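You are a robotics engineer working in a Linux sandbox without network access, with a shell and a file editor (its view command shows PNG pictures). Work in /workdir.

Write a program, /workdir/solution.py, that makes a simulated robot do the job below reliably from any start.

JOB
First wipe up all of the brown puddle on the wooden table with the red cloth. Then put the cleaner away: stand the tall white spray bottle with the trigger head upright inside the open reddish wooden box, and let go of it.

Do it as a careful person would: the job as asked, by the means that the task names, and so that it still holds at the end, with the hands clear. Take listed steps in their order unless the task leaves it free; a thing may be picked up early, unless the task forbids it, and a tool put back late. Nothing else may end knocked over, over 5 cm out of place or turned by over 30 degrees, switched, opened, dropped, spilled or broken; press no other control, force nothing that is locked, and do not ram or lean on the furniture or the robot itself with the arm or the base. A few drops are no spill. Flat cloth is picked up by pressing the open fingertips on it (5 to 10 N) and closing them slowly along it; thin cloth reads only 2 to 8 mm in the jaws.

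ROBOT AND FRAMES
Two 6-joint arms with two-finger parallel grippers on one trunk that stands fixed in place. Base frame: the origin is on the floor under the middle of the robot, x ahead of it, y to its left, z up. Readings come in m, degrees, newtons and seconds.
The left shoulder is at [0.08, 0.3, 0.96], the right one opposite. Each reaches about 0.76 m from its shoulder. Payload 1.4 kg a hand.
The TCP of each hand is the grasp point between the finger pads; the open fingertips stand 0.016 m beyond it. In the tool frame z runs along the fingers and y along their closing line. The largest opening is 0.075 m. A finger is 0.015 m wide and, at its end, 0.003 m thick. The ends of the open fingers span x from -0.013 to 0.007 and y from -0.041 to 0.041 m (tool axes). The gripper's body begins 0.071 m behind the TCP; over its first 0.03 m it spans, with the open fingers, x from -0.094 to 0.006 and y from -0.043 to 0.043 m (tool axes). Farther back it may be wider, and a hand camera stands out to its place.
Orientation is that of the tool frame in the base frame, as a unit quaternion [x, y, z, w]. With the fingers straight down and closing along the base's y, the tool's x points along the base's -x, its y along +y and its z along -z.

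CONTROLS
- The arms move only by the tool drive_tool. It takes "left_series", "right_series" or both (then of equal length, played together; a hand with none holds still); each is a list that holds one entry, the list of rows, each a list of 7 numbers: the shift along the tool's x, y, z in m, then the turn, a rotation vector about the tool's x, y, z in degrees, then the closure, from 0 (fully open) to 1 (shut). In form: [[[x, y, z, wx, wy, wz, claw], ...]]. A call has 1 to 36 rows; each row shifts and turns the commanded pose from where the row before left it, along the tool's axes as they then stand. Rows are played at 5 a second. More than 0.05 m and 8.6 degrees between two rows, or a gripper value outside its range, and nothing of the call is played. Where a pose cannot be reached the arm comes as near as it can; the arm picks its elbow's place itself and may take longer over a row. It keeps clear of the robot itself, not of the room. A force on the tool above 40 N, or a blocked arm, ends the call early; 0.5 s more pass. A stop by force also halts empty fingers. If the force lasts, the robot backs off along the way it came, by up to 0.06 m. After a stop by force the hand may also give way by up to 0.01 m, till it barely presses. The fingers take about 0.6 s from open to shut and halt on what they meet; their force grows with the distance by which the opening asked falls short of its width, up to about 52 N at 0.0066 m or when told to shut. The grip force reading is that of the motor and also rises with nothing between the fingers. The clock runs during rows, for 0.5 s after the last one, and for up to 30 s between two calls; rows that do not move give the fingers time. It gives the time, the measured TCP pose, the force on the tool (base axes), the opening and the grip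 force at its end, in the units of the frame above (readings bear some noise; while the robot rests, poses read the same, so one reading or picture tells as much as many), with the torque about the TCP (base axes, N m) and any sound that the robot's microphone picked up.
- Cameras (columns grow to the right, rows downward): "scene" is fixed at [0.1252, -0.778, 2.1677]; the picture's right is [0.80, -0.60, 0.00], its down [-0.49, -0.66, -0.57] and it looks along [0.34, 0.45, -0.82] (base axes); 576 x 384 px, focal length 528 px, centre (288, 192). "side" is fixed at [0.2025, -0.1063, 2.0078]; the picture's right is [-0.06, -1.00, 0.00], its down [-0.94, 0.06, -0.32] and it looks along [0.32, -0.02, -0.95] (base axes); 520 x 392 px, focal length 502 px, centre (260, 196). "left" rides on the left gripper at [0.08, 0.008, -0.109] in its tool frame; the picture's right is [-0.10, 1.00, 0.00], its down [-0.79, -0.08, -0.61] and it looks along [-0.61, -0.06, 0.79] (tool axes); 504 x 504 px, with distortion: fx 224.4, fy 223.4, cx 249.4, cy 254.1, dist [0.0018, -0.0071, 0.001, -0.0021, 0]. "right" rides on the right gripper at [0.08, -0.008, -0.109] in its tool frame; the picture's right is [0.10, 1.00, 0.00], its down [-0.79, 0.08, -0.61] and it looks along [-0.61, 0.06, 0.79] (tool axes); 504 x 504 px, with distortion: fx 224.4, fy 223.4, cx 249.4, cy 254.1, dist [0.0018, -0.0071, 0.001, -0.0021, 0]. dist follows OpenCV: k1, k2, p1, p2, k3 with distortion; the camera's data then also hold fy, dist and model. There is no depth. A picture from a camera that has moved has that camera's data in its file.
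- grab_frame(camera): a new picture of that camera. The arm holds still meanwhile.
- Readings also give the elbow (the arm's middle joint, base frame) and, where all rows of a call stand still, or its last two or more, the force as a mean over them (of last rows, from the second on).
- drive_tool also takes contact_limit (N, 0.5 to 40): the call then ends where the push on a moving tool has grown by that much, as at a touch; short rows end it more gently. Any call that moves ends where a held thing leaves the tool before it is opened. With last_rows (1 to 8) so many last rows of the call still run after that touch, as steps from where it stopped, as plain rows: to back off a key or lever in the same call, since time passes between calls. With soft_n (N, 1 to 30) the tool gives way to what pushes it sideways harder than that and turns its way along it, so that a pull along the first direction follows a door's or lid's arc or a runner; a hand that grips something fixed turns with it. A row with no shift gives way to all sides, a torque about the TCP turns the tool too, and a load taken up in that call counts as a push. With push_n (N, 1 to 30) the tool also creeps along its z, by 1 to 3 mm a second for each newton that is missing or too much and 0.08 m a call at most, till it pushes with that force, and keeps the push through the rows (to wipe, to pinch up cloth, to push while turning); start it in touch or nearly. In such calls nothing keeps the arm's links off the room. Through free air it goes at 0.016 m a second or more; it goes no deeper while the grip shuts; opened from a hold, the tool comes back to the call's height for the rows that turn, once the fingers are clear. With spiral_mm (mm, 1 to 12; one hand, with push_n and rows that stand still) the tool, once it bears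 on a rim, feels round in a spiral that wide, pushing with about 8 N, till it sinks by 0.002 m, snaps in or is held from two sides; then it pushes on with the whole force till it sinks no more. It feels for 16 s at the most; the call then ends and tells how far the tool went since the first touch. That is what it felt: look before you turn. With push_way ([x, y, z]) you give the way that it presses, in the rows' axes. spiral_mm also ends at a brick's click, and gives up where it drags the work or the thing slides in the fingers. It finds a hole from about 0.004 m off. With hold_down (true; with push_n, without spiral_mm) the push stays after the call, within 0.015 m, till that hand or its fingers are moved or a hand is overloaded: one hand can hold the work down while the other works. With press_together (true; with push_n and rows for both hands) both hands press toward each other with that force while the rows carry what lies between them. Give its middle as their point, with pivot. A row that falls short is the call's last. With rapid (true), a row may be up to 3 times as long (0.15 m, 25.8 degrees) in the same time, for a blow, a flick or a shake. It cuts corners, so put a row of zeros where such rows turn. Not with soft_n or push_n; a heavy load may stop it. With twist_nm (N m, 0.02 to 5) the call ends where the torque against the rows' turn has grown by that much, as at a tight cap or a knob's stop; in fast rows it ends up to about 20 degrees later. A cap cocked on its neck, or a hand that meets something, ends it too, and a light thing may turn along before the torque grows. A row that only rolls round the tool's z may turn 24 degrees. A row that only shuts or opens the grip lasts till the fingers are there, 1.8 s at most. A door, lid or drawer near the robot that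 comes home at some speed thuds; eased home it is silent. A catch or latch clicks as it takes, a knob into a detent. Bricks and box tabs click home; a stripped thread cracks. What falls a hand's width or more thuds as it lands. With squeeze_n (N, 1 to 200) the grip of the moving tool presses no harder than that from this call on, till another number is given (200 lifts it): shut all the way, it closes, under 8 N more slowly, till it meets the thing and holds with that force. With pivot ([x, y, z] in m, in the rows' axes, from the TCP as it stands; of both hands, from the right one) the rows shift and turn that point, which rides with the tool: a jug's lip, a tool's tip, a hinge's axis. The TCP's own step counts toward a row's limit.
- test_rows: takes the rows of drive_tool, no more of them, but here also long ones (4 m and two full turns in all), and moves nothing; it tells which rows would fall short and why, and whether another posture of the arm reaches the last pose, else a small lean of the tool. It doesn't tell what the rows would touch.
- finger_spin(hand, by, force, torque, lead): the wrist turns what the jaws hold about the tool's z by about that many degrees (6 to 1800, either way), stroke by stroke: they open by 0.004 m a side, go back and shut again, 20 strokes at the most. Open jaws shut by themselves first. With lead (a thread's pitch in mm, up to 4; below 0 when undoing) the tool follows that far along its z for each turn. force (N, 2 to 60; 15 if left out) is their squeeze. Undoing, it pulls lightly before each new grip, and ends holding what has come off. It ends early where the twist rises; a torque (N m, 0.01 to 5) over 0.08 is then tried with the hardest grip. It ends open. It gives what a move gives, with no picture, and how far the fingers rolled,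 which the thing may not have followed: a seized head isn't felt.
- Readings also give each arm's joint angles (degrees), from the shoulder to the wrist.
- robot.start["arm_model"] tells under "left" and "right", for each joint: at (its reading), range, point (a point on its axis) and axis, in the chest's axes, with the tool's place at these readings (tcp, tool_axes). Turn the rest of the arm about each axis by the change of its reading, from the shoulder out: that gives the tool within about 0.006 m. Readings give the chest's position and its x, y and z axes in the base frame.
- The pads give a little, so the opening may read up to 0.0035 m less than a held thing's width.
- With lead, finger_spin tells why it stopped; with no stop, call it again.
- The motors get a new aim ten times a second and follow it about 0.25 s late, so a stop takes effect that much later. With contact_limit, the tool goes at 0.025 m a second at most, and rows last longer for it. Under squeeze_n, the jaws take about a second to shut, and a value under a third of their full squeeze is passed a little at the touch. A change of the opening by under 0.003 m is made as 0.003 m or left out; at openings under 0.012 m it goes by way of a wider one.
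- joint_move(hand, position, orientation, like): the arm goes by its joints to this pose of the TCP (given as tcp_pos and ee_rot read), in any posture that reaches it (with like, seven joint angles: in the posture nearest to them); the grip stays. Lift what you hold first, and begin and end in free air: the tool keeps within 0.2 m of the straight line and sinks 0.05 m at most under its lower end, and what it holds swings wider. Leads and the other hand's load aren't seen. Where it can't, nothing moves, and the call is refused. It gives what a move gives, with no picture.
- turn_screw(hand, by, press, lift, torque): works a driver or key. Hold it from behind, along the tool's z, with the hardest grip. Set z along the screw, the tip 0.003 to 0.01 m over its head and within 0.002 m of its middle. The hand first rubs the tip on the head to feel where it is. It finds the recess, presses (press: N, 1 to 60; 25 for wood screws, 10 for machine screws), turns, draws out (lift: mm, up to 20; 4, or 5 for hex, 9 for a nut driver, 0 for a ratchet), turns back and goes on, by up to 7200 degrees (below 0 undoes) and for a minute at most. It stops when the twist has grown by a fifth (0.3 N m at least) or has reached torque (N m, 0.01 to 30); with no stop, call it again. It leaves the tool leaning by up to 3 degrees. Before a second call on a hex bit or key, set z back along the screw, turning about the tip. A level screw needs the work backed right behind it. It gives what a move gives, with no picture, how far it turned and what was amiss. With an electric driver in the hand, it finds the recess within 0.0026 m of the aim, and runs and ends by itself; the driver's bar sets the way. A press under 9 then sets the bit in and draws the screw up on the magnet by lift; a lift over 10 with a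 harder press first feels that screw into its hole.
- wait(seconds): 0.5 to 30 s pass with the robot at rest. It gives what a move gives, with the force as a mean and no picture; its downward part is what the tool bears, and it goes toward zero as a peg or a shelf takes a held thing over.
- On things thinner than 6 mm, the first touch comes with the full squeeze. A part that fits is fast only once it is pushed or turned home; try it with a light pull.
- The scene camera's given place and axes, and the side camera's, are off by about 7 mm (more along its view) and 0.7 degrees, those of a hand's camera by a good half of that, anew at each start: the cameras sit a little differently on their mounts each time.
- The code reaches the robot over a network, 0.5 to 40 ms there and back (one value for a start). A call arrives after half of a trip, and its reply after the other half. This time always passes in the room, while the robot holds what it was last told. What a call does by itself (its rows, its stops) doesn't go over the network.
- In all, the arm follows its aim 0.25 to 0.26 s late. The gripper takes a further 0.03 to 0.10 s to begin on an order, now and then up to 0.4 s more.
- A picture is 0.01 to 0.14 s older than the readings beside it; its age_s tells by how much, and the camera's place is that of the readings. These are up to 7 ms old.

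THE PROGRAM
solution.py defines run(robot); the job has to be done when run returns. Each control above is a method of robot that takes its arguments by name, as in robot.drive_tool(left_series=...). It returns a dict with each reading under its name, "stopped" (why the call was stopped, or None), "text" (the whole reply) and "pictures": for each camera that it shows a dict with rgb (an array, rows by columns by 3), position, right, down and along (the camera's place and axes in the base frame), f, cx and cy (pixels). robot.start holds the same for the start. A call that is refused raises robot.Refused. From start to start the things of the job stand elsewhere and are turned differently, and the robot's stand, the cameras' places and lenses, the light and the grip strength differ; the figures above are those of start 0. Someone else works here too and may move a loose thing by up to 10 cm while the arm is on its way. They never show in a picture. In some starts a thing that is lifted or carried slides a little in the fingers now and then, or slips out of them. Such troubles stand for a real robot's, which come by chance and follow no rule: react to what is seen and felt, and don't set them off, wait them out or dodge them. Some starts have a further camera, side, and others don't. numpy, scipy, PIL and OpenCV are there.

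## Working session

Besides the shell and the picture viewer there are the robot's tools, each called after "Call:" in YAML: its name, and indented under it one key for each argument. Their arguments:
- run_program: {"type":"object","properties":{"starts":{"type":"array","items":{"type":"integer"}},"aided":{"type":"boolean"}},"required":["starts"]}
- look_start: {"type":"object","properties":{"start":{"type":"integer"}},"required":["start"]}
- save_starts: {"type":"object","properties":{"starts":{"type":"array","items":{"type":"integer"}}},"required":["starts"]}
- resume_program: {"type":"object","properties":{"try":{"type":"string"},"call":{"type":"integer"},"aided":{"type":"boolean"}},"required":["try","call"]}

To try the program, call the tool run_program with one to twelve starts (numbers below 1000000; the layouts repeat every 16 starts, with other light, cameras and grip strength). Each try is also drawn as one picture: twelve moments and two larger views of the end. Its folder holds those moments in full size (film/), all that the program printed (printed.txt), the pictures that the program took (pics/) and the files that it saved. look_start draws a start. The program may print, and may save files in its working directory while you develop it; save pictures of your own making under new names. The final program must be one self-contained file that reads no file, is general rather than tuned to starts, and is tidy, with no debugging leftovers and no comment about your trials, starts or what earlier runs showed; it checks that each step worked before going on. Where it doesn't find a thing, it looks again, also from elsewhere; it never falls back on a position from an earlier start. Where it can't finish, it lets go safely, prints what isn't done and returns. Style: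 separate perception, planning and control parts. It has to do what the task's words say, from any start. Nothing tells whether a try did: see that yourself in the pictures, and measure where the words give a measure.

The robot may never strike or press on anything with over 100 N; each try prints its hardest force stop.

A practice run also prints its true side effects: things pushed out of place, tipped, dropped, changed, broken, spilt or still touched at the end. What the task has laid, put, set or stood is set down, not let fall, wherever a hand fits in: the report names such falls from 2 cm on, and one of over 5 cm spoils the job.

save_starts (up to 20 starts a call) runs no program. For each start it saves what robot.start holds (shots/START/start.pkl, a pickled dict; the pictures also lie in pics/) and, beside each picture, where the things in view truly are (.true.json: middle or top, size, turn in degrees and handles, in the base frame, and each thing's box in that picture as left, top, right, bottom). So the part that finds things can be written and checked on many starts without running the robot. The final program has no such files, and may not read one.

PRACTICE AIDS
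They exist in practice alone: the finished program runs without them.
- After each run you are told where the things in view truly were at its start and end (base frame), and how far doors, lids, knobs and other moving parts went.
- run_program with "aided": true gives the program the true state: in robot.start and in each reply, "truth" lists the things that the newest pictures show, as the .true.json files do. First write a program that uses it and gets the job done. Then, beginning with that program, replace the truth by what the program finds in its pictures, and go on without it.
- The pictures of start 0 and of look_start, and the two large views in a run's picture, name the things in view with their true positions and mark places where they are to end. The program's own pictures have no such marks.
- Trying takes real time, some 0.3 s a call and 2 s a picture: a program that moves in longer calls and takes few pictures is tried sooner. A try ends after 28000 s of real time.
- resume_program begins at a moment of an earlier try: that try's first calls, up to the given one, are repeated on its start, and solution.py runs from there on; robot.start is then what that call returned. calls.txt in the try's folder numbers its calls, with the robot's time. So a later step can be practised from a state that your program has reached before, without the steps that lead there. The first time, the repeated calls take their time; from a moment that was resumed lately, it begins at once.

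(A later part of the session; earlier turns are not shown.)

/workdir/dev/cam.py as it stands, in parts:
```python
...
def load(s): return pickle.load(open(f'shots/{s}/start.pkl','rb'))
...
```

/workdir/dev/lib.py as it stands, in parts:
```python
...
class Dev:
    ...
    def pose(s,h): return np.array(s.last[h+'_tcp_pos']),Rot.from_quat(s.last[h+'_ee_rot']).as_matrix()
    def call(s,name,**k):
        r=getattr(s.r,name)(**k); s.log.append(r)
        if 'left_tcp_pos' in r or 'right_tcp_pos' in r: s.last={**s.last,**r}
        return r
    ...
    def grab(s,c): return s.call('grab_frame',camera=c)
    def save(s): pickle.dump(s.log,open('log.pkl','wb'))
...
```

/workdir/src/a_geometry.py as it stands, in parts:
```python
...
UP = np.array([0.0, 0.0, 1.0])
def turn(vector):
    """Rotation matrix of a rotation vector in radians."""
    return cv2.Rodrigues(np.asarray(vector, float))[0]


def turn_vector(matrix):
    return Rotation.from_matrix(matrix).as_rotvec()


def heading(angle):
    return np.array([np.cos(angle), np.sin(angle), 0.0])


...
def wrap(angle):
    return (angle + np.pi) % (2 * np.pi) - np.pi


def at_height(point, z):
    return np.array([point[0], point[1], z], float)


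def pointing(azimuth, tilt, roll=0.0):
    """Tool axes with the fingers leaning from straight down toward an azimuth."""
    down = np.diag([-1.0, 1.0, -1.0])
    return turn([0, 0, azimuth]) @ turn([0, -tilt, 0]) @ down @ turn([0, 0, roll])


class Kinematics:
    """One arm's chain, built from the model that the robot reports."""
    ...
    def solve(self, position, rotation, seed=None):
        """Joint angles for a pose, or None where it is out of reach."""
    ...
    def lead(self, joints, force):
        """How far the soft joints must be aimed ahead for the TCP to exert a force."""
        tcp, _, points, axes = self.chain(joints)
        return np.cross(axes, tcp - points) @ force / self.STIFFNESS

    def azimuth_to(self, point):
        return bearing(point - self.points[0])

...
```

```bash
cd /workdir; ls; ls dev src runs; cat dev/head.py; cat src/a_geometry.py
```

```text
dev
pics
runs
shots
solution.py
src
start0
v
dev:
cam.py
defl.py
e1.py
e2.py
e3.py
e4.py
e5.py
e6.py
e7.py
e7base.py
e8.py
gr.py
head.py
kin.py
kin0.py
lib.py
montage.py
resid.py
sheet.py
zoom.py

runs:
002_start0
003_start1
004_start1
005_start1
006_start1
007_start8
008_start10
008_start15
008_start4
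008_start7
009_start15
009_start4
009_start7

src:
a_geometry.py
import cv2
import numpy as np
from numpy import radians as rad
from scipy.spatial.transform import Rotation
# ----------------------------------------------------------------------------
# Geometry and kinematics
# ----------------------------------------------------------------------------

UP = np.array([0.0, 0.0, 1.0])


def turn(vector):
    """Rotation matrix of a rotation vector in radians."""
    return cv2.Rodrigues(np.asarray(vector, float))[0]


def turn_vector(matrix):
    return Rotation.from_matrix(matrix).as_rotvec()


def heading(angle):
    return np.array([np.cos(angle), np.sin(angle), 0.0])


def bearing(vector):
    return float(np.arctan2(vector[1], vector[0]))


def wrap(angle):
    return (angle + np.pi) % (2 * np.pi) - np.pi


def at_height(point, z):
    return np.array([point[0], point[1], z], float)


def pointing(azimuth, tilt, roll=0.0):
    """Tool axes with the fingers leaning from straight down toward an azimuth."""
    down = np.diag([-1.0, 1.0, -1.0])
    return turn([0, 0, azimuth]) @ turn([0, -tilt, 0]) @ down @ turn([0, 0, roll])


class Kinematics:
    """One arm's chain, built from the model that the robot reports."""

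    STIFFNESS = np.array([80.0, 80.0, 80.0, 10.0, 10.0, 10.0])  # N m / rad
    LEAST_ELBOW_BEND = rad(27)

    def __init__(self, start, side):
        model = start["arm_model"][side]
        origin = np.array(start["chest position"])
        frame = np.array(start["chest axes"]).T
        self.real = [i for i, axis in enumerate(model["axis"]) if any(axis)]
        axes = np.array(model["axis"])[self.real] @ frame.T
        self.axes = axes / np.linalg.norm(axes, axis=1, keepdims=True)
        self.points = np.array(model["point"])[self.real] @ frame.T + origin
        self.home = rad(np.array(model["at"])[self.real])
        limits = rad(np.array(model["range"])[self.real])
        self.low, self.high = limits[:, 0] + rad(2), limits[:, 1] - rad(2)
        self.low[2] = self.LEAST_ELBOW_BEND
        self.tcp = frame @ model["tcp"] + origin
        self.tool = Rotation.from_matrix(frame @ np.array(model["tool_axes"]).T).as_matrix()

    def chain(self, joints):
        """TCP position, tool axes, and each joint's point and axis."""
        rot, shift = np.eye(3), np.zeros(3)
        points, axes = [], []
        for point, axis, angle in zip(self.points, self.axes, joints - self.home):
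            points.append(rot @ point + shift)
            axes.append(rot @ axis)
            step = turn(axis * angle)
            shift = shift + rot @ (point - step @ point)
            rot = rot @ step
        return rot @ self.tcp + shift, rot @ self.tool, np.array(points), np.array(axes)

    def pose(self, joints):
        return self.chain(joints)[:2]

    def solve(self, position, rotation, seed=None):
        """Joint angles for a pose, or None where it is out of reach."""
        joints = np.clip(self.home if seed is None else seed, self.low, self.high)
        for _ in range(40):
            tcp, tool, points, axes = self.chain(joints)
            error = np.r_[position - tcp, 0.25 * turn_vector(rotation @ tool.T)]
            if np.linalg.norm(error) < 2e-4:
                return joints
            jacobian = np.vstack([np.cross(axes, tcp - points).T, 0.25 * axes.T])
            step = np.linalg.solve(jacobian.T @ jacobian + 1e-5 * np.eye(6), jacobian.T @ error)
            moved = np.clip(joints + step * min(1.0, 0.5 / np.abs(step).max()), self.low, self.high)
            if np.abs(moved - joints).max() < 1e-5:
                break
            joints = moved
        return None

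    def lead(self, joints, force):
        """How far the soft joints must be aimed ahead for the TCP to exert a force."""
        tcp, _, points, axes = self.chain(joints)
        return np.cross(axes, tcp - points) @ force / self.STIFFNESS

    def azimuth_to(self, point):
        return bearing(point - self.points[0])

    def distance_to(self, point):
        return float(np.linalg.norm((point - self.points[0])[:2]))
```

```bash
cd /workdir; cat dev/lib.py; cat dev/e7base.py; cat dev/e8.py | tail -60; cat dev/cam.py
```

```text
import numpy as np, pickle, time
from scipy.spatial.transform import Rotation as Rot
np.set_printoptions(precision=4,suppress=True,linewidth=160)
def orient(az,tilt,roll=0):
    R0=np.diag([-1.,1,-1])
    return Rot.from_euler('z',az,degrees=True).as_matrix()@Rot.from_euler('y',-tilt,degrees=True).as_matrix()@R0@Rot.from_euler('z',roll,degrees=True).as_matrix()
class Dev:
    def __init__(s,robot):
        s.r=robot; s.last=robot.start; s.log=[robot.start]; s.claw={'left':0,'right':0}
        s.cmd={h:s.pose(h) for h in('left','right')}
    def pose(s,h): return np.array(s.last[h+'_tcp_pos']),Rot.from_quat(s.last[h+'_ee_rot']).as_matrix()
    def call(s,name,**k):
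        r=getattr(s.r,name)(**k); s.log.append(r)
        if 'left_tcp_pos' in r or 'right_tcp_pos' in r: s.last={**s.last,**r}
        return r
    def rows(s,h,p,R,step=0.03,ang=6,frm=None,claw=None,n=None):
        p0,R0=frm or s.cmd[h]
        rv=Rot.from_matrix(R0.T@R).as_rotvec()
        n=n or max(1,int(np.ceil(max(np.linalg.norm(p-p0)/step,np.degrees(np.linalg.norm(rv))/ang))))
        out=[]
        for i in range(n):
            Ri=R0@Rot.from_rotvec(rv*i/n).as_matrix()
            out.append([*map(float,Ri.T@(p-p0)/n),*map(float,np.degrees(rv)/n),float(s.claw[h] if claw is None else claw)])
        return out
    def go(s,h,p,R=None,step=0.03,ang=6,frm=None,n=None,**k):
        p=np.array(p,float); R=s.cmd[h][1] if R is None else R
        rows=s.rows(h,p,R,step,ang,frm,n=n)
        for i in range(0,len(rows),36):
            r=s.call('drive_tool',**{h+'_series':[rows[i:i+36]]},**k)
            if r['stopped']: break
        s.cmd[h]=(p,R); s.show(h,r); return r
    def show(s,h,r):
        pm,Rm=s.pose(h); p,R=s.cmd[h]
        s.p(f"#{len(s.log)-1} t={r.get('time')} {h} cmd",p,'meas',pm,'lag',round(np.linalg.norm(p-pm),3),'dR',np.degrees(Rot.from_matrix(Rm@R.T).as_rotvec()).round(1),'F',r.get(h+'_wrist_force'),'w',r.get(h+'_grip_width'),r.get(h+'_gripper_force'),'stop',r['stopped'])
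    def grab(s,c): return s.call('grab_frame',camera=c)
    def save(s): pickle.dump(s.log,open('log.pkl','wb'))
    def tr(s,r=None,names=('solvent cloth',)):
        r=r or s.log[-1]
        for t in r.get('truth',[]) or []:
            if t['name'] in names: s.p('   ',{k:v for k,v in t.items() if k in('name','centre','own_corners','top_z','lies_open','yaw','tilt','now')})
    def hold(s,h,claws,**k):
        rows=[[0,0,0,0,0,0,float(c)] for c in claws]; s.claw[h]=claws[-1]
        r=s.call('drive_tool',**{h+'_series':[rows]},**k); s.show(h,r); return r
    def sync(s,h): s.cmd[h]=s.pose(h)
    def p(s,*a):
        with open('dbg.txt','a') as f: print(*a,file=f)
def run(robot):
    try: run2(robot)
    except SystemError: pass
def run2(robot):
    d=Dev(robot); h='right'; k=Kinematics(robot.start,h)
    T=lambda n,r=None:[t for t in (r or d.log[-1])['truth'] if t['name']==n]
    st={'q':k.home.copy(),'qc':k.home.copy()}
    def send(qs,**kw):
        rows=[]
        for qc in qs:
            n=max(1,int(np.ceil(max(np.abs(qc-st['qc']).max()/rad(4),np.linalg.norm(k.pose(qc)[0]-k.pose(st['qc'])[0])/0.03))))
            for i in range(1,n+1):
                p,R=k.pose(st['qc']+(qc-st['qc'])*i/n); rows+=d.rows(h,p,R,0.049,8.5); d.cmd[h]=(p,R)
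            st['qc']=qc
        for i in range(0,len(rows),36):
            r=d.call('drive_tool',right_series=[rows[i:i+36]],**kw); d.show(h,r)
            x=[l for l in r['text'].split('\n') if not l.startswith(('left','right_','chest','time','right joints'))]
            if r['stopped']: d.save(); raise SystemError('stop')
    def line(p,R,F0=0,F1=0,step=0.015):
        p0,R0=k.pose(st['q']); n=max(2,int(np.linalg.norm(p-p0)/step)+1,int(np.linalg.norm(turn_vector(R@R0.T))/rad(4))+1); qs=[]
        for i in range(1,n+1):
            q=k.solve(p0+(p-p0)*i/n,turn(turn_vector(R@R0.T)*i/n)@R0,st['q'])
            if q is None: d.p('unreachable',p); break
            st['q']=q; qs.append(q+k.lead(q,UP*(F0+(F1-F0)*i/n)))
        send(qs)
    def jump(p,R):
        q=k.solve(p,R); st['q']=q; send([q])
    def tr(): d.tr(names=('spray bottle',))
    def bottle():
        d.grab('side'); tr(); b=T('spray bottle')[0]; a=rad(b['yaw']+180)
        return at_height(np.array(b['centre'])-0.0035*heading(a),0.88),a
    line(np.array([0.30,-0.3,0.99]),pointing(0,rad(10)),step=0.03)
    jump(np.array([0.36,-0.3,1.1]),pointing(0,rad(90)))
    foot,a=bottle()
    az0=k.azimuth_to(foot)
    az=min([a+i*np.pi/2 for i in range(4)],key=lambda x:abs(wrap(x-az0))); az=az0+wrap(az-az0)
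    d.p('phi',np.degrees(wrap(a-az)),'psi',np.degrees(az-az0))
    R=pointing(az,rad(90)); g=foot+UP*0.193-0.002*heading(az)
    d.claw[h]=0.33 if abs(np.sin(a-az))>0.5 else 0.0
    jump(g-0.12*heading(az),R); None
    foot2,a2=bottle(); g+=foot2-foot
    line(g-0.06*heading(az),R); None
    foot3,a2=bottle(); g+=foot3-foot2
    line(g-0.03*heading(az),R); None
    line(g,R,step=0.01); None; tr()
    d.hold(h,list(np.linspace(d.claw[h],0.7,6))+[1,1]); None; tr()
def run(robot):
    try: run2(robot)
    except SystemError: pass
def run2(robot):
    d=Dev(robot); h='right'; k=Kinematics(robot.start,h)
    T=lambda n,r=None:[t for t in (r or d.log[-1])['truth'] if t['name']==n]
    st={'q':k.home.copy(),'qc':k.home.copy()}
    def send(qs,**kw):
        rows=[]
        for qc in qs:
            n=max(1,int(np.ceil(max(np.abs(qc-st['qc']).max()/rad(4),np.linalg.norm(k.pose(qc)[0]-k.pose(st['qc'])[0])/0.03))))
            for i in range(1,n+1):
                p,R=k.pose(st['qc']+(qc-st['qc'])*i/n); rows+=d.rows(h,p,R,0.049,8.5); d.cmd[h]=(p,R)
            st['qc']=qc
        for i in range(0,len(rows),36):
            r=d.call('drive_tool',right_series=[rows[i:i+36]],**kw); d.show(h,r)
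            x=[l for l in r['text'].split('\n') if not l.startswith(('left','right_','chest','time','right joints'))]
            if r['stopped']: d.save(); raise SystemError('stop')
    def line(p,R,F0=0,F1=0,step=0.015):
        p0,R0=k.pose(st['q']); n=max(2,int(np.linalg.norm(p-p0)/step)+1,int(np.linalg.norm(turn_vector(R@R0.T))/rad(4))+1); qs=[]
        for i in range(1,n+1):
            q=k.solve(p0+(p-p0)*i/n,turn(turn_vector(R@R0.T)*i/n)@R0,st['q'])
            if q is None: d.p('unreachable',p); break
            st['q']=q; qs.append(q+k.lead(q,UP*(F0+(F1-F0)*i/n)))
        send(qs)
    def jump(p,R):
        q=k.solve(p,R); st['q']=q; send([q])
    def tr(): d.tr(names=('spray bottle',))
    def bottle():
        d.grab('side'); tr(); b=T('spray bottle')[0]; a=rad(b['yaw']+180)
        return at_height(np.array(b['centre'])-0.0035*heading(a),0.88),a
    line(np.array([0.30,-0.3,0.99]),pointing(0,rad(10)),step=0.03)
    jump(np.array([0.36,-0.3,1.1]),pointing(0,rad(90)))
    foot,a=bottle()
    az0=k.azimuth_to(foot)
    az=min([a+i*np.pi/2 for i in range(4)],key=lambda x:abs(wrap(x-az0))); az=az0+wrap(az-az0)
    d.p('phi',np.degrees(wrap(a-az)),'psi',np.degrees(az-az0))
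    R=pointing(az,rad(90)); g=foot+UP*0.193-0.002*heading(az)
    d.claw[h]=0.33 if abs(np.sin(a-az))>0.5 else 0.0
    jump(g-0.12*heading(az),R); None
    foot2,a2=bottle(); g+=foot2-foot
    line(g-0.06*heading(az),R); None
    foot3,a2=bottle(); g+=foot3-foot2
    line(g-0.03*heading(az),R); None
    line(g,R,step=0.01); None; tr()
    d.hold(h,list(np.linspace(d.claw[h],0.7,6))+[1,1]); None; tr()
    F=0
    for F1 in [2,4,4.5,5,5.5,6,6.5,7,7.5,8,8.5,9]:
        line(g,R,F,F1); F=F1
        r=d.hold(h,[1]*6); 
        if r['stopped']: break
    d.grab('side'); tr(); d.save()
import numpy as np,cv2,pickle,json
from PIL import Image
def load(s): return pickle.load(open(f'shots/{s}/start.pkl','rb'))
def truth(s): return {t['name']:t for t in json.load(open(f'shots/{s}/pics/000_scene.true.json'))['things']}
def proj(c,P):
    P=np.asarray(P,float); d=P-c['position']
    z=d@c['along']; x=d@c['right']/z; y=d@c['down']/z
    if 'dist' in c:
        k1,k2,p1,p2,k3=c['dist']; r=x*x+y*y; g=1+k1*r+k2*r*r+k3*r**3
        x,y=x*g+2*p1*x*y+p2*(r+2*x*x),y*g+p1*(r+2*y*y)+2*p2*x*y
    return np.stack([c['cx']+c['f']*x,c['cy']+c.get('fy',c['f'])*y],-1)
def ortho(c,z=0.88,x=(0.4,1.0),y=(-0.75,0.75),res=0.002):
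    X,Y=np.meshgrid(np.arange(x[1],x[0],-res),np.arange(y[1],y[0],-res),indexing='ij')
    uv=proj(c,np.stack([X,Y,np.full_like(X,z)],-1)).astype(np.float32)
    return cv2.remap(c['rgb'],uv[...,0],uv[...,1],cv2.INTER_CUBIC)
```

```bash
cd /workdir; for s in 15 4 7; do echo == $s; tail -n 22 runs/009_start$s/dbg.txt | cut -c1-220; done; cat runs/009_start7/calls.txt | cut -c1-160
```

```text
== 15
    {'name': 'spray bottle', 'centre': [0.623, -0.262, 1.015], 'yaw': 76.0, 'tilt': 0}
#10 t=16.8 right cmd [ 0.6219 -0.2582  1.0729] meas [ 0.6194 -0.2602  1.0748] lag 0.004 dR [ 0.5 -0.5 -0.4] F [-3.8, -0.7, 0.9] w 0.0308 51.1 stop None
    {'name': 'spray bottle', 'centre': [0.624, -0.262, 1.015], 'yaw': 76.0, 'tilt': 0}
#11 t=17.7 right cmd [ 0.6233 -0.2579  1.0956] meas [ 0.6192 -0.2598  1.076 ] lag 0.02 dR [-0.3  3.3 -0.4] F [-3.9, -1.4, -3.1] w 0.0308 51.4 stop None
#12 t=19.4 right cmd [ 0.6233 -0.2579  1.0956] meas [ 0.6193 -0.2598  1.0758] lag 0.02 dR [-0.3  3.3 -0.4] F [-3.9, -0.5, -1.9] w 0.0308 51.6 stop None
#13 t=20.4 right cmd [ 0.6234 -0.2579  1.1183] meas [ 0.6196 -0.2606  1.077 ] lag 0.042 dR [-0.9  7.2 -0.3] F [-6.4, 0.0, -4.5] w 0.0308 51.4 stop None
#14 t=22.1 right cmd [ 0.6234 -0.2579  1.1183] meas [ 0.6196 -0.2601  1.077 ] lag 0.042 dR [-0.9  7.  -0.3] F [-3.1, -0.6, -3.0] w 0.0308 50.8 stop None
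#15 t=23.0 right cmd [ 0.6232 -0.2579  1.1241] meas [ 0.6195 -0.2599  1.0772] lag 0.047 dR [-1.1  8.  -0.5] F [-7.0, -1.2, -6.0] w 0.0308 51.2 stop None
#16 t=24.7 right cmd [ 0.6232 -0.2579  1.1241] meas [ 0.6195 -0.2598  1.0773] lag 0.047 dR [-1.1  8.  -0.3] F [-3.2, -0.6, -3.8] w 0.0308 51.4 stop None
#17 t=25.6 right cmd [ 0.623  -0.258   1.1298] meas [ 0.6195 -0.2601  1.0777] lag 0.052 dR [-1.4  9.  -0.3] F [-1.4, 1.0, -4.0] w 0.0308 51.6 stop None
#18 t=27.3 right cmd [ 0.623  -0.258   1.1298] meas [ 0.6195 -0.26    1.0777] lag 0.052 dR [-1.3  9.  -0.3] F [-2.0, 0.7, -4.6] w 0.0308 51.3 stop None
#19 t=28.2 right cmd [ 0.6227 -0.258   1.1355] meas [ 0.6195 -0.2594  1.078 ] lag 0.058 dR [-1.5 10.  -0.3] F [-1.0, -0.3, -5.5] w 0.0308 51.8 stop None
#20 t=29.9 right cmd [ 0.6227 -0.258   1.1355] meas [ 0.6196 -0.2597  1.0778] lag 0.058 dR [-1.5 10.  -0.3] F [-4.1, -0.2, -5.6] w 0.0308 51.7 stop None
#21 t=30.8 right cmd [ 0.6223 -0.2581  1.1412] meas [ 0.6199 -0.2598  1.0783] lag 0.063 dR [-1.8 10.9 -0.3] F [-1.7, 0.4, -6.2] w 0.0308 51.0 stop None
#22 t=32.5 right cmd [ 0.6223 -0.2581  1.1412] meas [ 0.6198 -0.259   1.0781] lag 0.063 dR [-1.8 10.9 -0.3] F [-2.8, -0.4, -4.3] w 0.0308 51.3 stop None
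#23 t=33.4 right cmd [ 0.6218 -0.2582  1.1469] meas [ 0.6199 -0.2591  1.0784] lag 0.069 dR [-2.1 11.9 -0.2] F [-3.7, -0.6, -5.5] w 0.0308 51.5 stop None
#24 t=35.1 right cmd [ 0.6218 -0.2582  1.1469] meas [ 0.6199 -0.2591  1.0784] lag 0.069 dR [-2.  11.9 -0.3] F [-3.1, -1.0, -6.1] w 0.0308 51.5 stop None
#25 t=36.0 right cmd [ 0.6213 -0.2583  1.1526] meas [ 0.6199 -0.259   1.0787] lag 0.074 dR [-2.3 12.9 -0.2] F [-3.8, -1.2, -5.8] w 0.0308 51.2 stop None
#26 t=37.7 right cmd [ 0.6213 -0.2583  1.1526] meas [ 0.62   -0.2589  1.0786] lag 0.074 dR [-2.3 12.8 -0.2] F [-3.4, -1.6, -6.1] w 0.0308 51.2 stop None
#27 t=38.6 right cmd [ 0.6206 -0.2584  1.1583] meas [ 0.6201 -0.2593  1.079 ] lag 0.079 dR [-2.5 13.7 -0.2] F [-2.9, 0.2, -6.9] w 0.0308 51.1 stop None
#28 t=40.8 right cmd [ 0.6206 -0.2584  1.1583] meas [ 0.6202 -0.2596  1.0754] lag 0.083 dR [-2.2 14.2 -0.4] F [-0.3, -0.9, -0.5] w 0.0308 51.5 stop stopped in row 6 (right hand): the arm was blocked; the commanded pose i
    {'name': 'spray bottle', 'centre': [0.624, -0.262, 1.015], 'yaw': 76.0, 'tilt': 0}
== 4
    {'name': 'spray bottle', 'centre': [0.645, -0.165, 1.015], 'yaw': 74.0, 'tilt': 0}
#10 t=17.6 right cmd [ 0.644  -0.1612  1.073 ] meas [ 0.6409 -0.1632  1.0762] lag 0.005 dR [ 0.2 -0.3 -0.5] F [-1.6, -0.4, 0.0] w 0.0306 58.1 stop None
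    {'name': 'spray bottle', 'centre': [0.645, -0.165, 1.015], 'yaw': 74.0, 'tilt': 0}
#11 t=18.6 right cmd [ 0.6449 -0.1608  1.0943] meas [ 0.641  -0.1634  1.0769] lag 0.018 dR [-1.2  3.1 -0.4] F [-6.1, -3.2, -3.4] w 0.0306 58.3 stop None
#12 t=20.3 right cmd [ 0.6449 -0.1608  1.0943] meas [ 0.641  -0.1634  1.0768] lag 0.018 dR [-1.3  3.1 -0.3] F [-4.8, -2.6, -2.3] w 0.0306 58.1 stop None
#13 t=21.2 right cmd [ 0.6448 -0.1608  1.1157] meas [ 0.6414 -0.1638  1.0781] lag 0.038 dR [-2.6  6.5 -0.5] F [-7.4, -3.5, -5.7] w 0.0306 58.5 stop None
#14 t=23.0 right cmd [ 0.6448 -0.1608  1.1157] meas [ 0.6415 -0.1639  1.078 ] lag 0.038 dR [-2.6  6.5 -0.5] F [-7.4, -2.7, -5.2] w 0.0306 58.5 stop None
#15 t=23.9 right cmd [ 0.6446 -0.1609  1.1211] meas [ 0.6414 -0.1627  1.0785] lag 0.043 dR [-3.1  7.3 -0.4] F [0.1, -0.2, -4.1] w 0.0306 58.3 stop None
#16 t=25.6 right cmd [ 0.6446 -0.1609  1.1211] meas [ 0.6416 -0.1631  1.0785] lag 0.043 dR [-3.1  7.3 -0.4] F [-4.2, -2.3, -4.9] w 0.0306 57.2 stop None
#17 t=26.6 right cmd [ 0.6443 -0.161   1.1265] meas [ 0.6417 -0.1632  1.0786] lag 0.048 dR [-3.4  8.1 -0.5] F [-6.1, -2.8, -5.6] w 0.0306 58.0 stop None
#18 t=28.3 right cmd [ 0.6443 -0.161   1.1265] meas [ 0.6417 -0.1632  1.0787] lag 0.048 dR [-3.5  8.1 -0.4] F [-4.5, -1.6, -4.9] w 0.0306 58.0 stop None
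#19 t=29.2 right cmd [ 0.644  -0.1612  1.1319] meas [ 0.6421 -0.1639  1.0788] lag 0.053 dR [-3.8  9.  -0.5] F [-1.3, -1.8, -2.4] w 0.0306 58.5 stop None
#20 t=30.9 right cmd [ 0.644  -0.1612  1.1319] meas [ 0.6417 -0.1627  1.0791] lag 0.053 dR [-3.9  9.  -0.4] F [-3.4, -1.2, -4.2] w 0.0306 58.4 stop None
#21 t=31.9 right cmd [ 0.6437 -0.1613  1.1373] meas [ 0.6417 -0.1621  1.0793] lag 0.058 dR [-4.2  9.7 -0.2] F [-3.4, -1.3, -6.7] w 0.0306 58.0 stop None
#22 t=33.6 right cmd [ 0.6437 -0.1613  1.1373] meas [ 0.6418 -0.1624  1.0792] lag 0.058 dR [-4.2  9.8 -0.3] F [-0.4, -0.7, -5.6] w 0.0306 57.8 stop None
#23 t=34.5 right cmd [ 0.6432 -0.1615  1.1427] meas [ 0.6418 -0.1626  1.0794] lag 0.063 dR [-4.5 10.5 -0.3] F [-1.4, -0.3, -4.9] w 0.0306 58.3 stop None
#24 t=36.3 right cmd [ 0.6432 -0.1615  1.1427] meas [ 0.6418 -0.1626  1.0794] lag 0.063 dR [-4.5 10.5 -0.3] F [-1.2, -0.9, -6.0] w 0.0306 58.0 stop None
#25 t=37.2 right cmd [ 0.6427 -0.1617  1.148 ] meas [ 0.6417 -0.1622  1.0798] lag 0.068 dR [-4.9 11.4 -0.3] F [-3.3, -2.9, -8.2] w 0.0306 58.1 stop None
#26 t=38.9 right cmd [ 0.6427 -0.1617  1.148 ] meas [ 0.6419 -0.1625  1.0798] lag 0.068 dR [-4.9 11.4 -0.2] F [-0.6, -1.0, -6.4] w 0.0306 58.3 stop None
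#27 t=39.9 right cmd [ 0.6422 -0.162   1.1534] meas [ 0.6425 -0.1624  1.0801] lag 0.073 dR [-5.2 12.2  0. ] F [-2.0, -1.0, -6.2] w 0.0306 58.4 stop None
#28 t=42.1 right cmd [ 0.6422 -0.162   1.1534] meas [ 0.6423 -0.1623  1.0767] lag 0.077 dR [-5.2 12.7 -0.1] F [-0.8, -0.6, -1.3] w 0.0306 58.3 stop stopped in row 6 (right hand): the arm was blocked; the commanded pose i
    {'name': 'spray bottle', 'centre': [0.647, -0.164, 1.015], 'yaw': 75.0, 'tilt': 0}
== 7
#4 t=10.2 right cmd [ 0.5084 -0.1675  1.073 ] meas [ 0.505  -0.17    1.0688] lag 0.006 dR [-0.   0.8  0.3] F [-5.4, -3.2, -0.2] w 0.075 0.0 stop None
    {'name': 'spray bottle', 'centre': [0.626, -0.153, 1.015], 'yaw': 7.0, 'tilt': 0}
#6 t=11.7 right cmd [ 0.5679 -0.1601  1.073 ] meas [ 0.5642 -0.1598  1.0744] lag 0.004 dR [ 0.3 -0.2  0.1] F [-6.0, -1.2, -1.4] w 0.075 0.0 stop None
    {'name': 'spray bottle', 'centre': [0.626, -0.153, 1.015], 'yaw': 7.0, 'tilt': 0}
#8 t=12.9 right cmd [ 0.5977 -0.1565  1.0728] meas [ 0.5942 -0.1563  1.0761] lag 0.005 dR [ 0.3 -0.4  0.1] F [-6.0, -0.5, -0.8] w 0.075 0.0 stop None
#9 t=14.2 right cmd [ 0.6275 -0.1529  1.0729] meas [ 0.6241 -0.152   1.0775] lag 0.006 dR [ 0.4 -0.7  0.1] F [-7.1, -1.0, -0.7] w 0.075 0.0 stop None
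    {'name': 'spray bottle', 'centre': [0.628, -0.153, 1.016], 'yaw': 7.0, 'tilt': 1}
#10 t=16.3 right cmd [ 0.6275 -0.1529  1.0729] meas [ 0.6243 -0.1526  1.0775] lag 0.006 dR [ 0.3 -0.7  0.1] F [-5.0, -0.6, -0.2] w 0.032 53.1 stop None
    {'name': 'spray bottle', 'centre': [0.628, -0.153, 1.016], 'yaw': 9.0, 'tilt': 1}
#11 t=17.2 right cmd [ 0.6287 -0.1524  1.0979] meas [ 0.6244 -0.1528  1.0791] lag 0.019 dR [-0.9  3.1 -0. ] F [-3.9, -0.7, -1.3] w 0.032 53.1 stop None
#12 t=18.9 right cmd [ 0.6287 -0.1524  1.0979] meas [ 0.6244 -0.1527  1.079 ] lag 0.019 dR [-0.9  3.1 -0. ] F [-3.5, -0.3, -1.1] w 0.032 52.5 stop None
#13 t=19.9 right cmd [ 0.6286 -0.1525  1.123 ] meas [ 0.6244 -0.1528  1.0804] lag 0.043 dR [-2.2  7.1 -0.1] F [-6.6, -1.0, -5.7] w 0.032 52.4 stop None
#14 t=21.6 right cmd [ 0.6286 -0.1525  1.123 ] meas [ 0.6245 -0.1528  1.0802] lag 0.043 dR [-2.2  7.1 -0.1] F [-5.3, -1.6, -4.0] w 0.032 52.8 stop None
#15 t=22.5 right cmd [ 0.6284 -0.1526  1.1293] meas [ 0.6248 -0.153   1.0805] lag 0.049 dR [-2.5  8.  -0.1] F [-4.9, -1.6, -4.6] w 0.032 52.1 stop None
#16 t=24.2 right cmd [ 0.6284 -0.1526  1.1293] meas [ 0.6248 -0.1529  1.0804] lag 0.049 dR [-2.5  8.  -0. ] F [-4.5, -0.3, -4.6] w 0.032 52.7 stop None
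#17 t=25.1 right cmd [ 0.628  -0.1527  1.1356] meas [ 0.6248 -0.1527  1.0807] lag 0.055 dR [-2.8  9.  -0. ] F [-6.0, -1.0, -4.9] w 0.032 52.3 stop None
#18 t=26.8 right cmd [ 0.628  -0.1527  1.1356] meas [ 0.6249 -0.1527  1.0808] lag 0.055 dR [-2.8  9.  -0. ] F [-4.7, -0.9, -4.6] w 0.032 52.7 stop None
#19 t=27.8 right cmd [ 0.6276 -0.1528  1.1419] meas [ 0.6252 -0.1532  1.0809] lag 0.061 dR [-3.   9.9 -0.1] F [-4.1, -1.4, -5.2] w 0.032 52.9 stop None
#20 t=29.5 right cmd [ 0.6276 -0.1528  1.1419] meas [ 0.6253 -0.1532  1.0809] lag 0.061 dR [-3.1  9.9 -0. ] F [-5.0, -1.4, -5.1] w 0.032 52.3 stop None
#21 t=30.4 right cmd [ 0.6271 -0.153   1.1482] meas [ 0.6254 -0.1531  1.081 ] lag 0.067 dR [-3.4 10.9 -0. ] F [-9.0, -2.3, -6.4] w 0.032 52.3 stop None
#22 t=32.1 right cmd [ 0.6271 -0.153   1.1482] meas [ 0.6253 -0.1527  1.0812] lag 0.067 dR [-3.4 10.9 -0. ] F [-5.7, -2.5, -6.3] w 0.032 52.5 stop None
#23 t=33.5 right cmd [ 0.6265 -0.1532  1.1545] meas [ 0.6251 -0.1519  1.0784] lag 0.076 dR [-3.8 12.3  0.2] F [-1.5, -0.3, -0.4] w 0.032 52.7 stop stopped in row 2 (right hand): the arm was blocked; the commanded pose is
1 2.6 s drive_tool
2 7.1 s drive_tool
3 7.1 s grab_frame
4 10.2 s drive_tool
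5 10.2 s grab_frame
6 11.7 s drive_tool
7 11.7 s grab_frame
8 12.9 s drive_tool
9 14.2 s drive_tool
10 16.3 s drive_tool
11 17.2 s drive_tool
12 18.9 s drive_tool
13 19.9 s drive_tool
14 21.6 s drive_tool
15 22.5 s drive_tool
16 24.2 s drive_tool
17 25.1 s drive_tool
18 26.8 s drive_tool
19 27.8 s drive_tool
20 29.5 s drive_tool
21 30.4 s drive_tool
22 32.1 s drive_tool
23 33.5 s drive_tool
```

```bash
cd /workdir; python3 -c "
import pickle
l=pickle.load(open('runs/009_start7/log.pkl','rb'))
for r in l[-2:]:
    print(r['text']); print('---')
print(l[0]['arm_model']['right'])
"; for s in 7 10; do echo == $s; tail -n 14 runs/008_start$s/dbg.txt | cut -c1-220; done
```

```text
time: 32.1
left_tcp_pos: [0.3994, 0.3011, 0.8854]
left_ee_rot: [-0.001, 1.0, -0.003, 0.004]
left_wrist_force: [0.2, 0.1, -0.3]
left_mean force: [-0.08, 0.18, 0.06]
left_ft_torque: [0.04, 0.0, -0.01]
left_grip_width: 0.075
left_gripper_force: 0.0
left_joint angles: [-0.3, 26.8, 0.0, 93.0, 59.7, 89.7, -0.2]
left_elbow: [0.1989, 0.3011, 1.196]
right_tcp_pos: [0.6253, -0.1527, 1.0812]
right_ee_rot: [-0.041, 0.699, 0.045, 0.713]
right_wrist_force: [-5.7, -2.5, -6.3]
right_mean force: [-5.85, -1.94, -6.26]
right_ft_torque: [0.04, -0.11, 0.0]
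right_grip_width: 0.032
right_gripper_force: 52.5
right_joint angles: [17.6, 19.7, 0.0, 104.6, -35.5, 100.7, 0.0]
right_elbow: [0.1639, -0.2672, 1.2088]
right joints allow a turn about the tool's z of: [110.0, -110.0]
chest position: [0.0, 0.0001, 0.96]
chest axes: [[1.0, 0.0, -0.0001], [0.0, 1.0, 0.0], [0.0001, 0.0, 1.0]]
---
time: 33.5
left_tcp_pos: [0.3994, 0.3011, 0.8854]
left_ee_rot: [-0.001, 1.0, -0.003, 0.004]
left_wrist_force: [-0.1, 1.0, -0.2]
left_ft_torque: [-0.02, -0.02, -0.01]
left_grip_width: 0.075
left_gripper_force: 0.0
left_joint angles: [-0.3, 26.8, 0.0, 93.0, 59.7, 89.7, -0.2]
left_elbow: [0.1989, 0.3011, 1.196]
right_tcp_pos: [0.6251, -0.1519, 1.0784]
right_ee_rot: [-0.042, 0.701, 0.046, 0.71]
right_wrist_force: [-1.5, -0.3, -0.4]
right_ft_torque: [0.04, -0.05, 0.04]
right_grip_width: 0.032
right_gripper_force: 52.7
right_joint angles: [17.7, 19.8, 0.0, 104.7, -35.3, 100.7, 0.2]
right_elbow: [0.1638, -0.267, 1.2079]
right joints allow a turn about the tool's z of: [110.0, -110.0]
chest position: [-0.0001, 0.0001, 0.96]
chest axes: [[1.0, 0.0, 0.0], [0.0, 1.0, 0.0], [0.0, 0.0, 1.0]]
stops so far: 1
stopped in row 2 (right hand): the arm was blocked; the commanded pose is now the measured one
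---
{'at': [-0.34, 26.76, 0.0, 93.23, 59.45, 90.08, -0.25], 'range': [[-148.0, 173.0], [-88.0, 118.0], [0.0, 0.0], [2.0, 175.0], [-88.0, 88.0], [2.0, 178.0], [-118.0, 118.0]], 'point': [[0.06, -0.3, -0.0409], [0.08, -0.3001, 0.0], [0.08, -0.3001, 0.0], [0.1989, -0.3008, 0.2357], [0.4411, -0.3022, 0.1652], [0.4813, -0.3025, 0.0916], [0.4421, -0.3023, 0.0559]], 'axis': [[0.0, 0.0, 1.0], [0.0059, 1.0, 0.0], [0.0, 0.0, 0.0], [0.0059, 1.0, 0.0], [0.0059, 1.0, 0.0], [-0.9999, 0.0059, -0.0098], [0.0098, -0.0015, -1.0]], 'slides': [False, False, False, False, False, False, False], 'tcp': [0.3994, -0.3024, -0.0755], 'tool_axes': [[-1.0, 0.0015, -0.0098], [0.0015, 1.0, -0.0015], [0.0098, -0.0015, -1.0]]}
== 7
== 10tail: cannot open 'runs/008_start7/dbg.txt' for reading: No such file or directory
tail: cannot open 'runs/008_start10/dbg.txt' for reading: No such file or directory
```

```bash
cd /workdir; cat > dev/e9base.py <<'EOF'
def run(robot):
    try: run2(robot)
    except SystemError: pass
def run2(robot):
    d=Dev(robot); h='right'; k=Kinematics(robot.start,h)
    T=lambda n,r=None:[t for t in (r or d.log[-1])['truth'] if t['name']==n]
    st={'q':k.home.copy(),'qc':k.home.copy()}
    def qm(): return rad(np.array(d.last['right_joint angles'])[k.real])
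    def info(r,tag=''):
        pm,Rm=d.pose(h); p,R=d.cmd[h]; pd,Rd=k.pose(st['q'])
        d.p(f"{tag:8s} t={r['time']} lag {np.linalg.norm(p-pm):.3f} ang {np.degrees(np.linalg.norm(turn_vector(R@Rm.T))):.1f} dq",np.degrees(st['qc']-qm()).round(1),'err',(pm-pd).round(3),np.degrees(turn_vector(Rm@Rd.T)).round(1),'F',r['right_wrist_force'],r['right_grip_width'],(r['stopped'] or '')[:60])
    def send(qs,tag='',**kw):
        rows=[]
        for qc in qs:
            n=max(1,int(np.ceil(max(np.abs(qc-st['qc']).max()/rad(4),np.linalg.norm(k.pose(qc)[0]-k.pose(st['qc'])[0])/0.03))))
            for i in range(1,n+1):
                p,R=k.pose(st['qc']+(qc-st['qc'])*i/n); rows+=d.rows(h,p,R,0.049,8.5); d.cmd[h]=(p,R)
            st['qc']=qc
        for i in range(0,len(rows),36):
            r=d.call('drive_tool',right_series=[rows[i:i+36]],**kw); info(r,tag+str(len(rows[i:i+36])))
            if r['stopped']: break
        return r
    def plan(p,R,F0=0,F1=0,step=0.015):
        p0,R0=k.pose(st['q']); n=max(2,int(np.linalg.norm(p-p0)/step)+1,int(np.linalg.norm(turn_vector(R@R0.T))/rad(4))+1); qs=[]
        for i in range(1,n+1):
            q=k.solve(p0+(p-p0)*i/n,turn(turn_vector(R@R0.T)*i/n)@R0,st['q'])
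            if q is None: d.p('unreachable',p); break
            st['q']=q; qs.append(q+k.lead(q,UP*(F0+(F1-F0)*i/n)))
        return qs
    def line(*a,**kw): return send(plan(*a,**kw),'line')
    def hold(n): return send([st['qc']]*n,'hold')
    def jump(p,R):
        q=k.solve(p,R); st['q']=q; send([q],'jump')
    def jm(qc):
        p,R=k.pose(qc); like=np.zeros(7); like[k.real]=np.degrees(qc)
        r=d.call('joint_move',hand=h,position=list(map(float,p)),orientation=list(map(float,Rotation.from_matrix(R).as_quat())),like=list(map(float,like)))
        st['qc']=qc; d.cmd[h]=(p,R); info(r,'jm'); return r
    def tr(): d.tr(names=('spray bottle',))
    def bottle():
        d.grab('side'); tr(); b=T('spray bottle')[0]; a=rad(b['yaw']+180)
        return at_height(np.array(b['centre'])-0.0035*heading(a),0.88),a
    line(np.array([0.30,-0.3,0.99]),pointing(0,rad(10)),step=0.03)
    st['q']=k.solve(np.array([0.36,-0.3,1.1]),pointing(0,rad(90))); jm(st['q'])
    foot,a=bottle()
    az0=k.azimuth_to(foot)
    az=min([a+i*np.pi/2 for i in range(4)],key=lambda x:abs(wrap(x-az0))); az=az0+wrap(az-az0)
    d.p('phi',np.degrees(wrap(a-az)),'psi',np.degrees(az-az0))
    R=pointing(az,rad(90)); g=foot+UP*0.191-0.002*heading(az)
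    d.claw[h]=0.33 if abs(np.sin(a-az))>0.5 else 0.0
    jump(g-0.12*heading(az),R)
    foot2,a2=bottle(); g+=foot2-foot
    line(g-0.06*heading(az),R)
    foot3,a2=bottle(); g+=foot3-foot2
    line(g,R,step=0.01)
    d.hold(h,list(np.linspace(d.claw[h],0.7,6))+[1,1])
EOF
cat > dev/e9.py <<'EOF'
    W=7.0
    def spot(r,psi,z=1.073+0.15):
        a=rad(8)
        return k.points[0]*[1,1,0]+r*heading(a)+UP*z, pointing(a+rad(psi),rad(90))
    r=send(plan(g,R,0,W)+plan(g+UP*0.15,R,W,W,0.02),'lift')
    d.grab('side'); tr()
    for rr,psi in [(0.45,60),(0.55,60),(0.6,45),(0.5,45),(0.4,30),(0.5,30),(0.6,30),(0.4,0),(0.5,0),(0.6,0),(0.67,0),(0.67,20)]:
        d.p('== r',rr,'psi',psi)
        p,R=spot(rr,psi)
        qs=plan(p,R,W,W,0.02)
        r=jm(qs[-1]) if r['stopped'] else send(qs,'move')
        for n in (1,6,12):
            if r['stopped']: break
            r=hold(n)
    d.grab('side'); tr(); d.save()
EOF
cat dev/head.py dev/lib.py src/a_geometry.py dev/e9base.py dev/e9.py > solution.py
```

```text
(no output)
```

Call:
run_program:
  starts: [4,15,7]
  aided: true

```text
start 4: the program ran to its end; ended at 109 s after 56 calls; force stops 0; side effects: spray cleaner is still touched; picture: runs/010_start4/film.png
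truly, at the start (base frame, m): solvent cloth middle [0.683, 0.008, 0.881], its own corners [[0.573, 0.079, 0.881], [0.574, -0.06, 0.881], [0.79, -0.058, 0.881], [0.789, 0.08, 0.881]], 100% lying open; spray bottle middle [0.645, -0.165, 1.015], turned 74.0 degrees; cherry box middle [0.681, -0.532, 0.915], turned -54.0 degrees; spray bottle trigger middle [0.635, -0.201, 1.105], turned to -0.0 degrees (shut 0.0, open 20.0)
truly, at the end (base frame, m): solvent cloth middle [0.683, 0.008, 0.881], its own corners [[0.573, 0.079, 0.881], [0.574, -0.06, 0.881], [0.79, -0.058, 0.881], [0.789, 0.08, 0.881]], 100% lying open; spray bottle middle [0.714, -0.204, 1.051], turned 107.0 degrees; cherry box middle [0.681, -0.532, 0.915], turned -54.0 degrees; spray bottle trigger middle [0.757, -0.236, 1.132], turned to -0.0 degrees (shut 0.0, open 20.0); inflator hose middle [0.879, 0.019, 0.885]; inflator battery middle [1.02, -0.008, 0.925], turned -180.0 degrees
truly, parts that move: spray bottle trigger turns from 0 (shut) to 20 (open) degrees: -0 at the start, -0 to -0 on the way, -0 at the end

start 15: the program ran to its end; ended at 109 s after 56 calls; force stops 0; side effects: spray cleaner is still touched; picture: runs/010_start15/film.png
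truly, at the start (base frame, m): solvent cloth middle [0.683, 0.058, 0.881], its own corners [[0.573, 0.129, 0.881], [0.574, -0.01, 0.881], [0.79, -0.008, 0.881], [0.789, 0.13, 0.881]], 100% lying open; spray bottle middle [0.623, -0.262, 1.015], turned 76.0 degrees; cherry box middle [0.679, -0.51, 0.915], turned -101.0 degrees; spray bottle trigger middle [0.615, -0.298, 1.105], turned to -0.0 degrees (shut 0.0, open 20.0)
truly, at the end (base frame, m): solvent cloth middle [0.683, 0.058, 0.881], its own corners [[0.573, 0.129, 0.881], [0.574, -0.01, 0.881], [0.79, -0.008, 0.881], [0.789, 0.13, 0.881]], 100% lying open; spray bottle middle [0.704, -0.208, 1.038], turned 78.0 degrees; cherry box middle [0.679, -0.51, 0.915], turned -101.0 degrees; spray bottle trigger middle [0.732, -0.238, 1.126], turned to -0.0 degrees (shut 0.0, open 20.0); inflator hose middle [0.879, 0.069, 0.885]; inflator battery middle [1.02, 0.042, 0.925], turned -180.0 degrees
truly, parts that move: spray bottle trigger turns from 0 (shut) to 20 (open) degrees: -0 at the start, -0 to -0 on the way, -0 at the end

start 7: the program ran to its end; ended at 91 s after 49 calls; force stops 0; side effects: spray cleaner is still touched; picture: runs/010_start7/film.png
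truly, at the start (base frame, m): solvent cloth middle [0.683, 0.058, 0.881], its own corners [[0.573, 0.129, 0.881], [0.574, -0.01, 0.881], [0.79, -0.008, 0.881], [0.789, 0.13, 0.881]], 100% lying open; spray bottle middle [0.626, -0.153, 1.015], turned 7.0 degrees; cherry box middle [0.728, -0.373, 0.915], turned 106.0 degrees; spray bottle trigger middle [0.589, -0.158, 1.105], turned to -0.0 degrees (shut 0.0, open 20.0)
truly, at the end (base frame, m): solvent cloth middle [0.683, 0.058, 0.881], its own corners [[0.573, 0.129, 0.881], [0.574, -0.01, 0.881], [0.79, -0.008, 0.881], [0.789, 0.13, 0.881]], 100% lying open; spray bottle middle [0.709, -0.206, 1.067], turned 13.0 degrees; cherry box middle [0.728, -0.373, 0.915], turned 106.0 degrees; spray bottle trigger middle [0.702, -0.211, 1.164], turned to -0.0 degrees (shut 0.0, open 20.0); inflator hose middle [0.879, 0.069, 0.885]; inflator battery middle [1.02, 0.042, 0.925], turned -180.0 degrees
truly, parts that move: spray bottle trigger turns from 0 (shut) to 20 (open) degrees: -0 at the start, -0 to -0 on the way, -0 at the end
```

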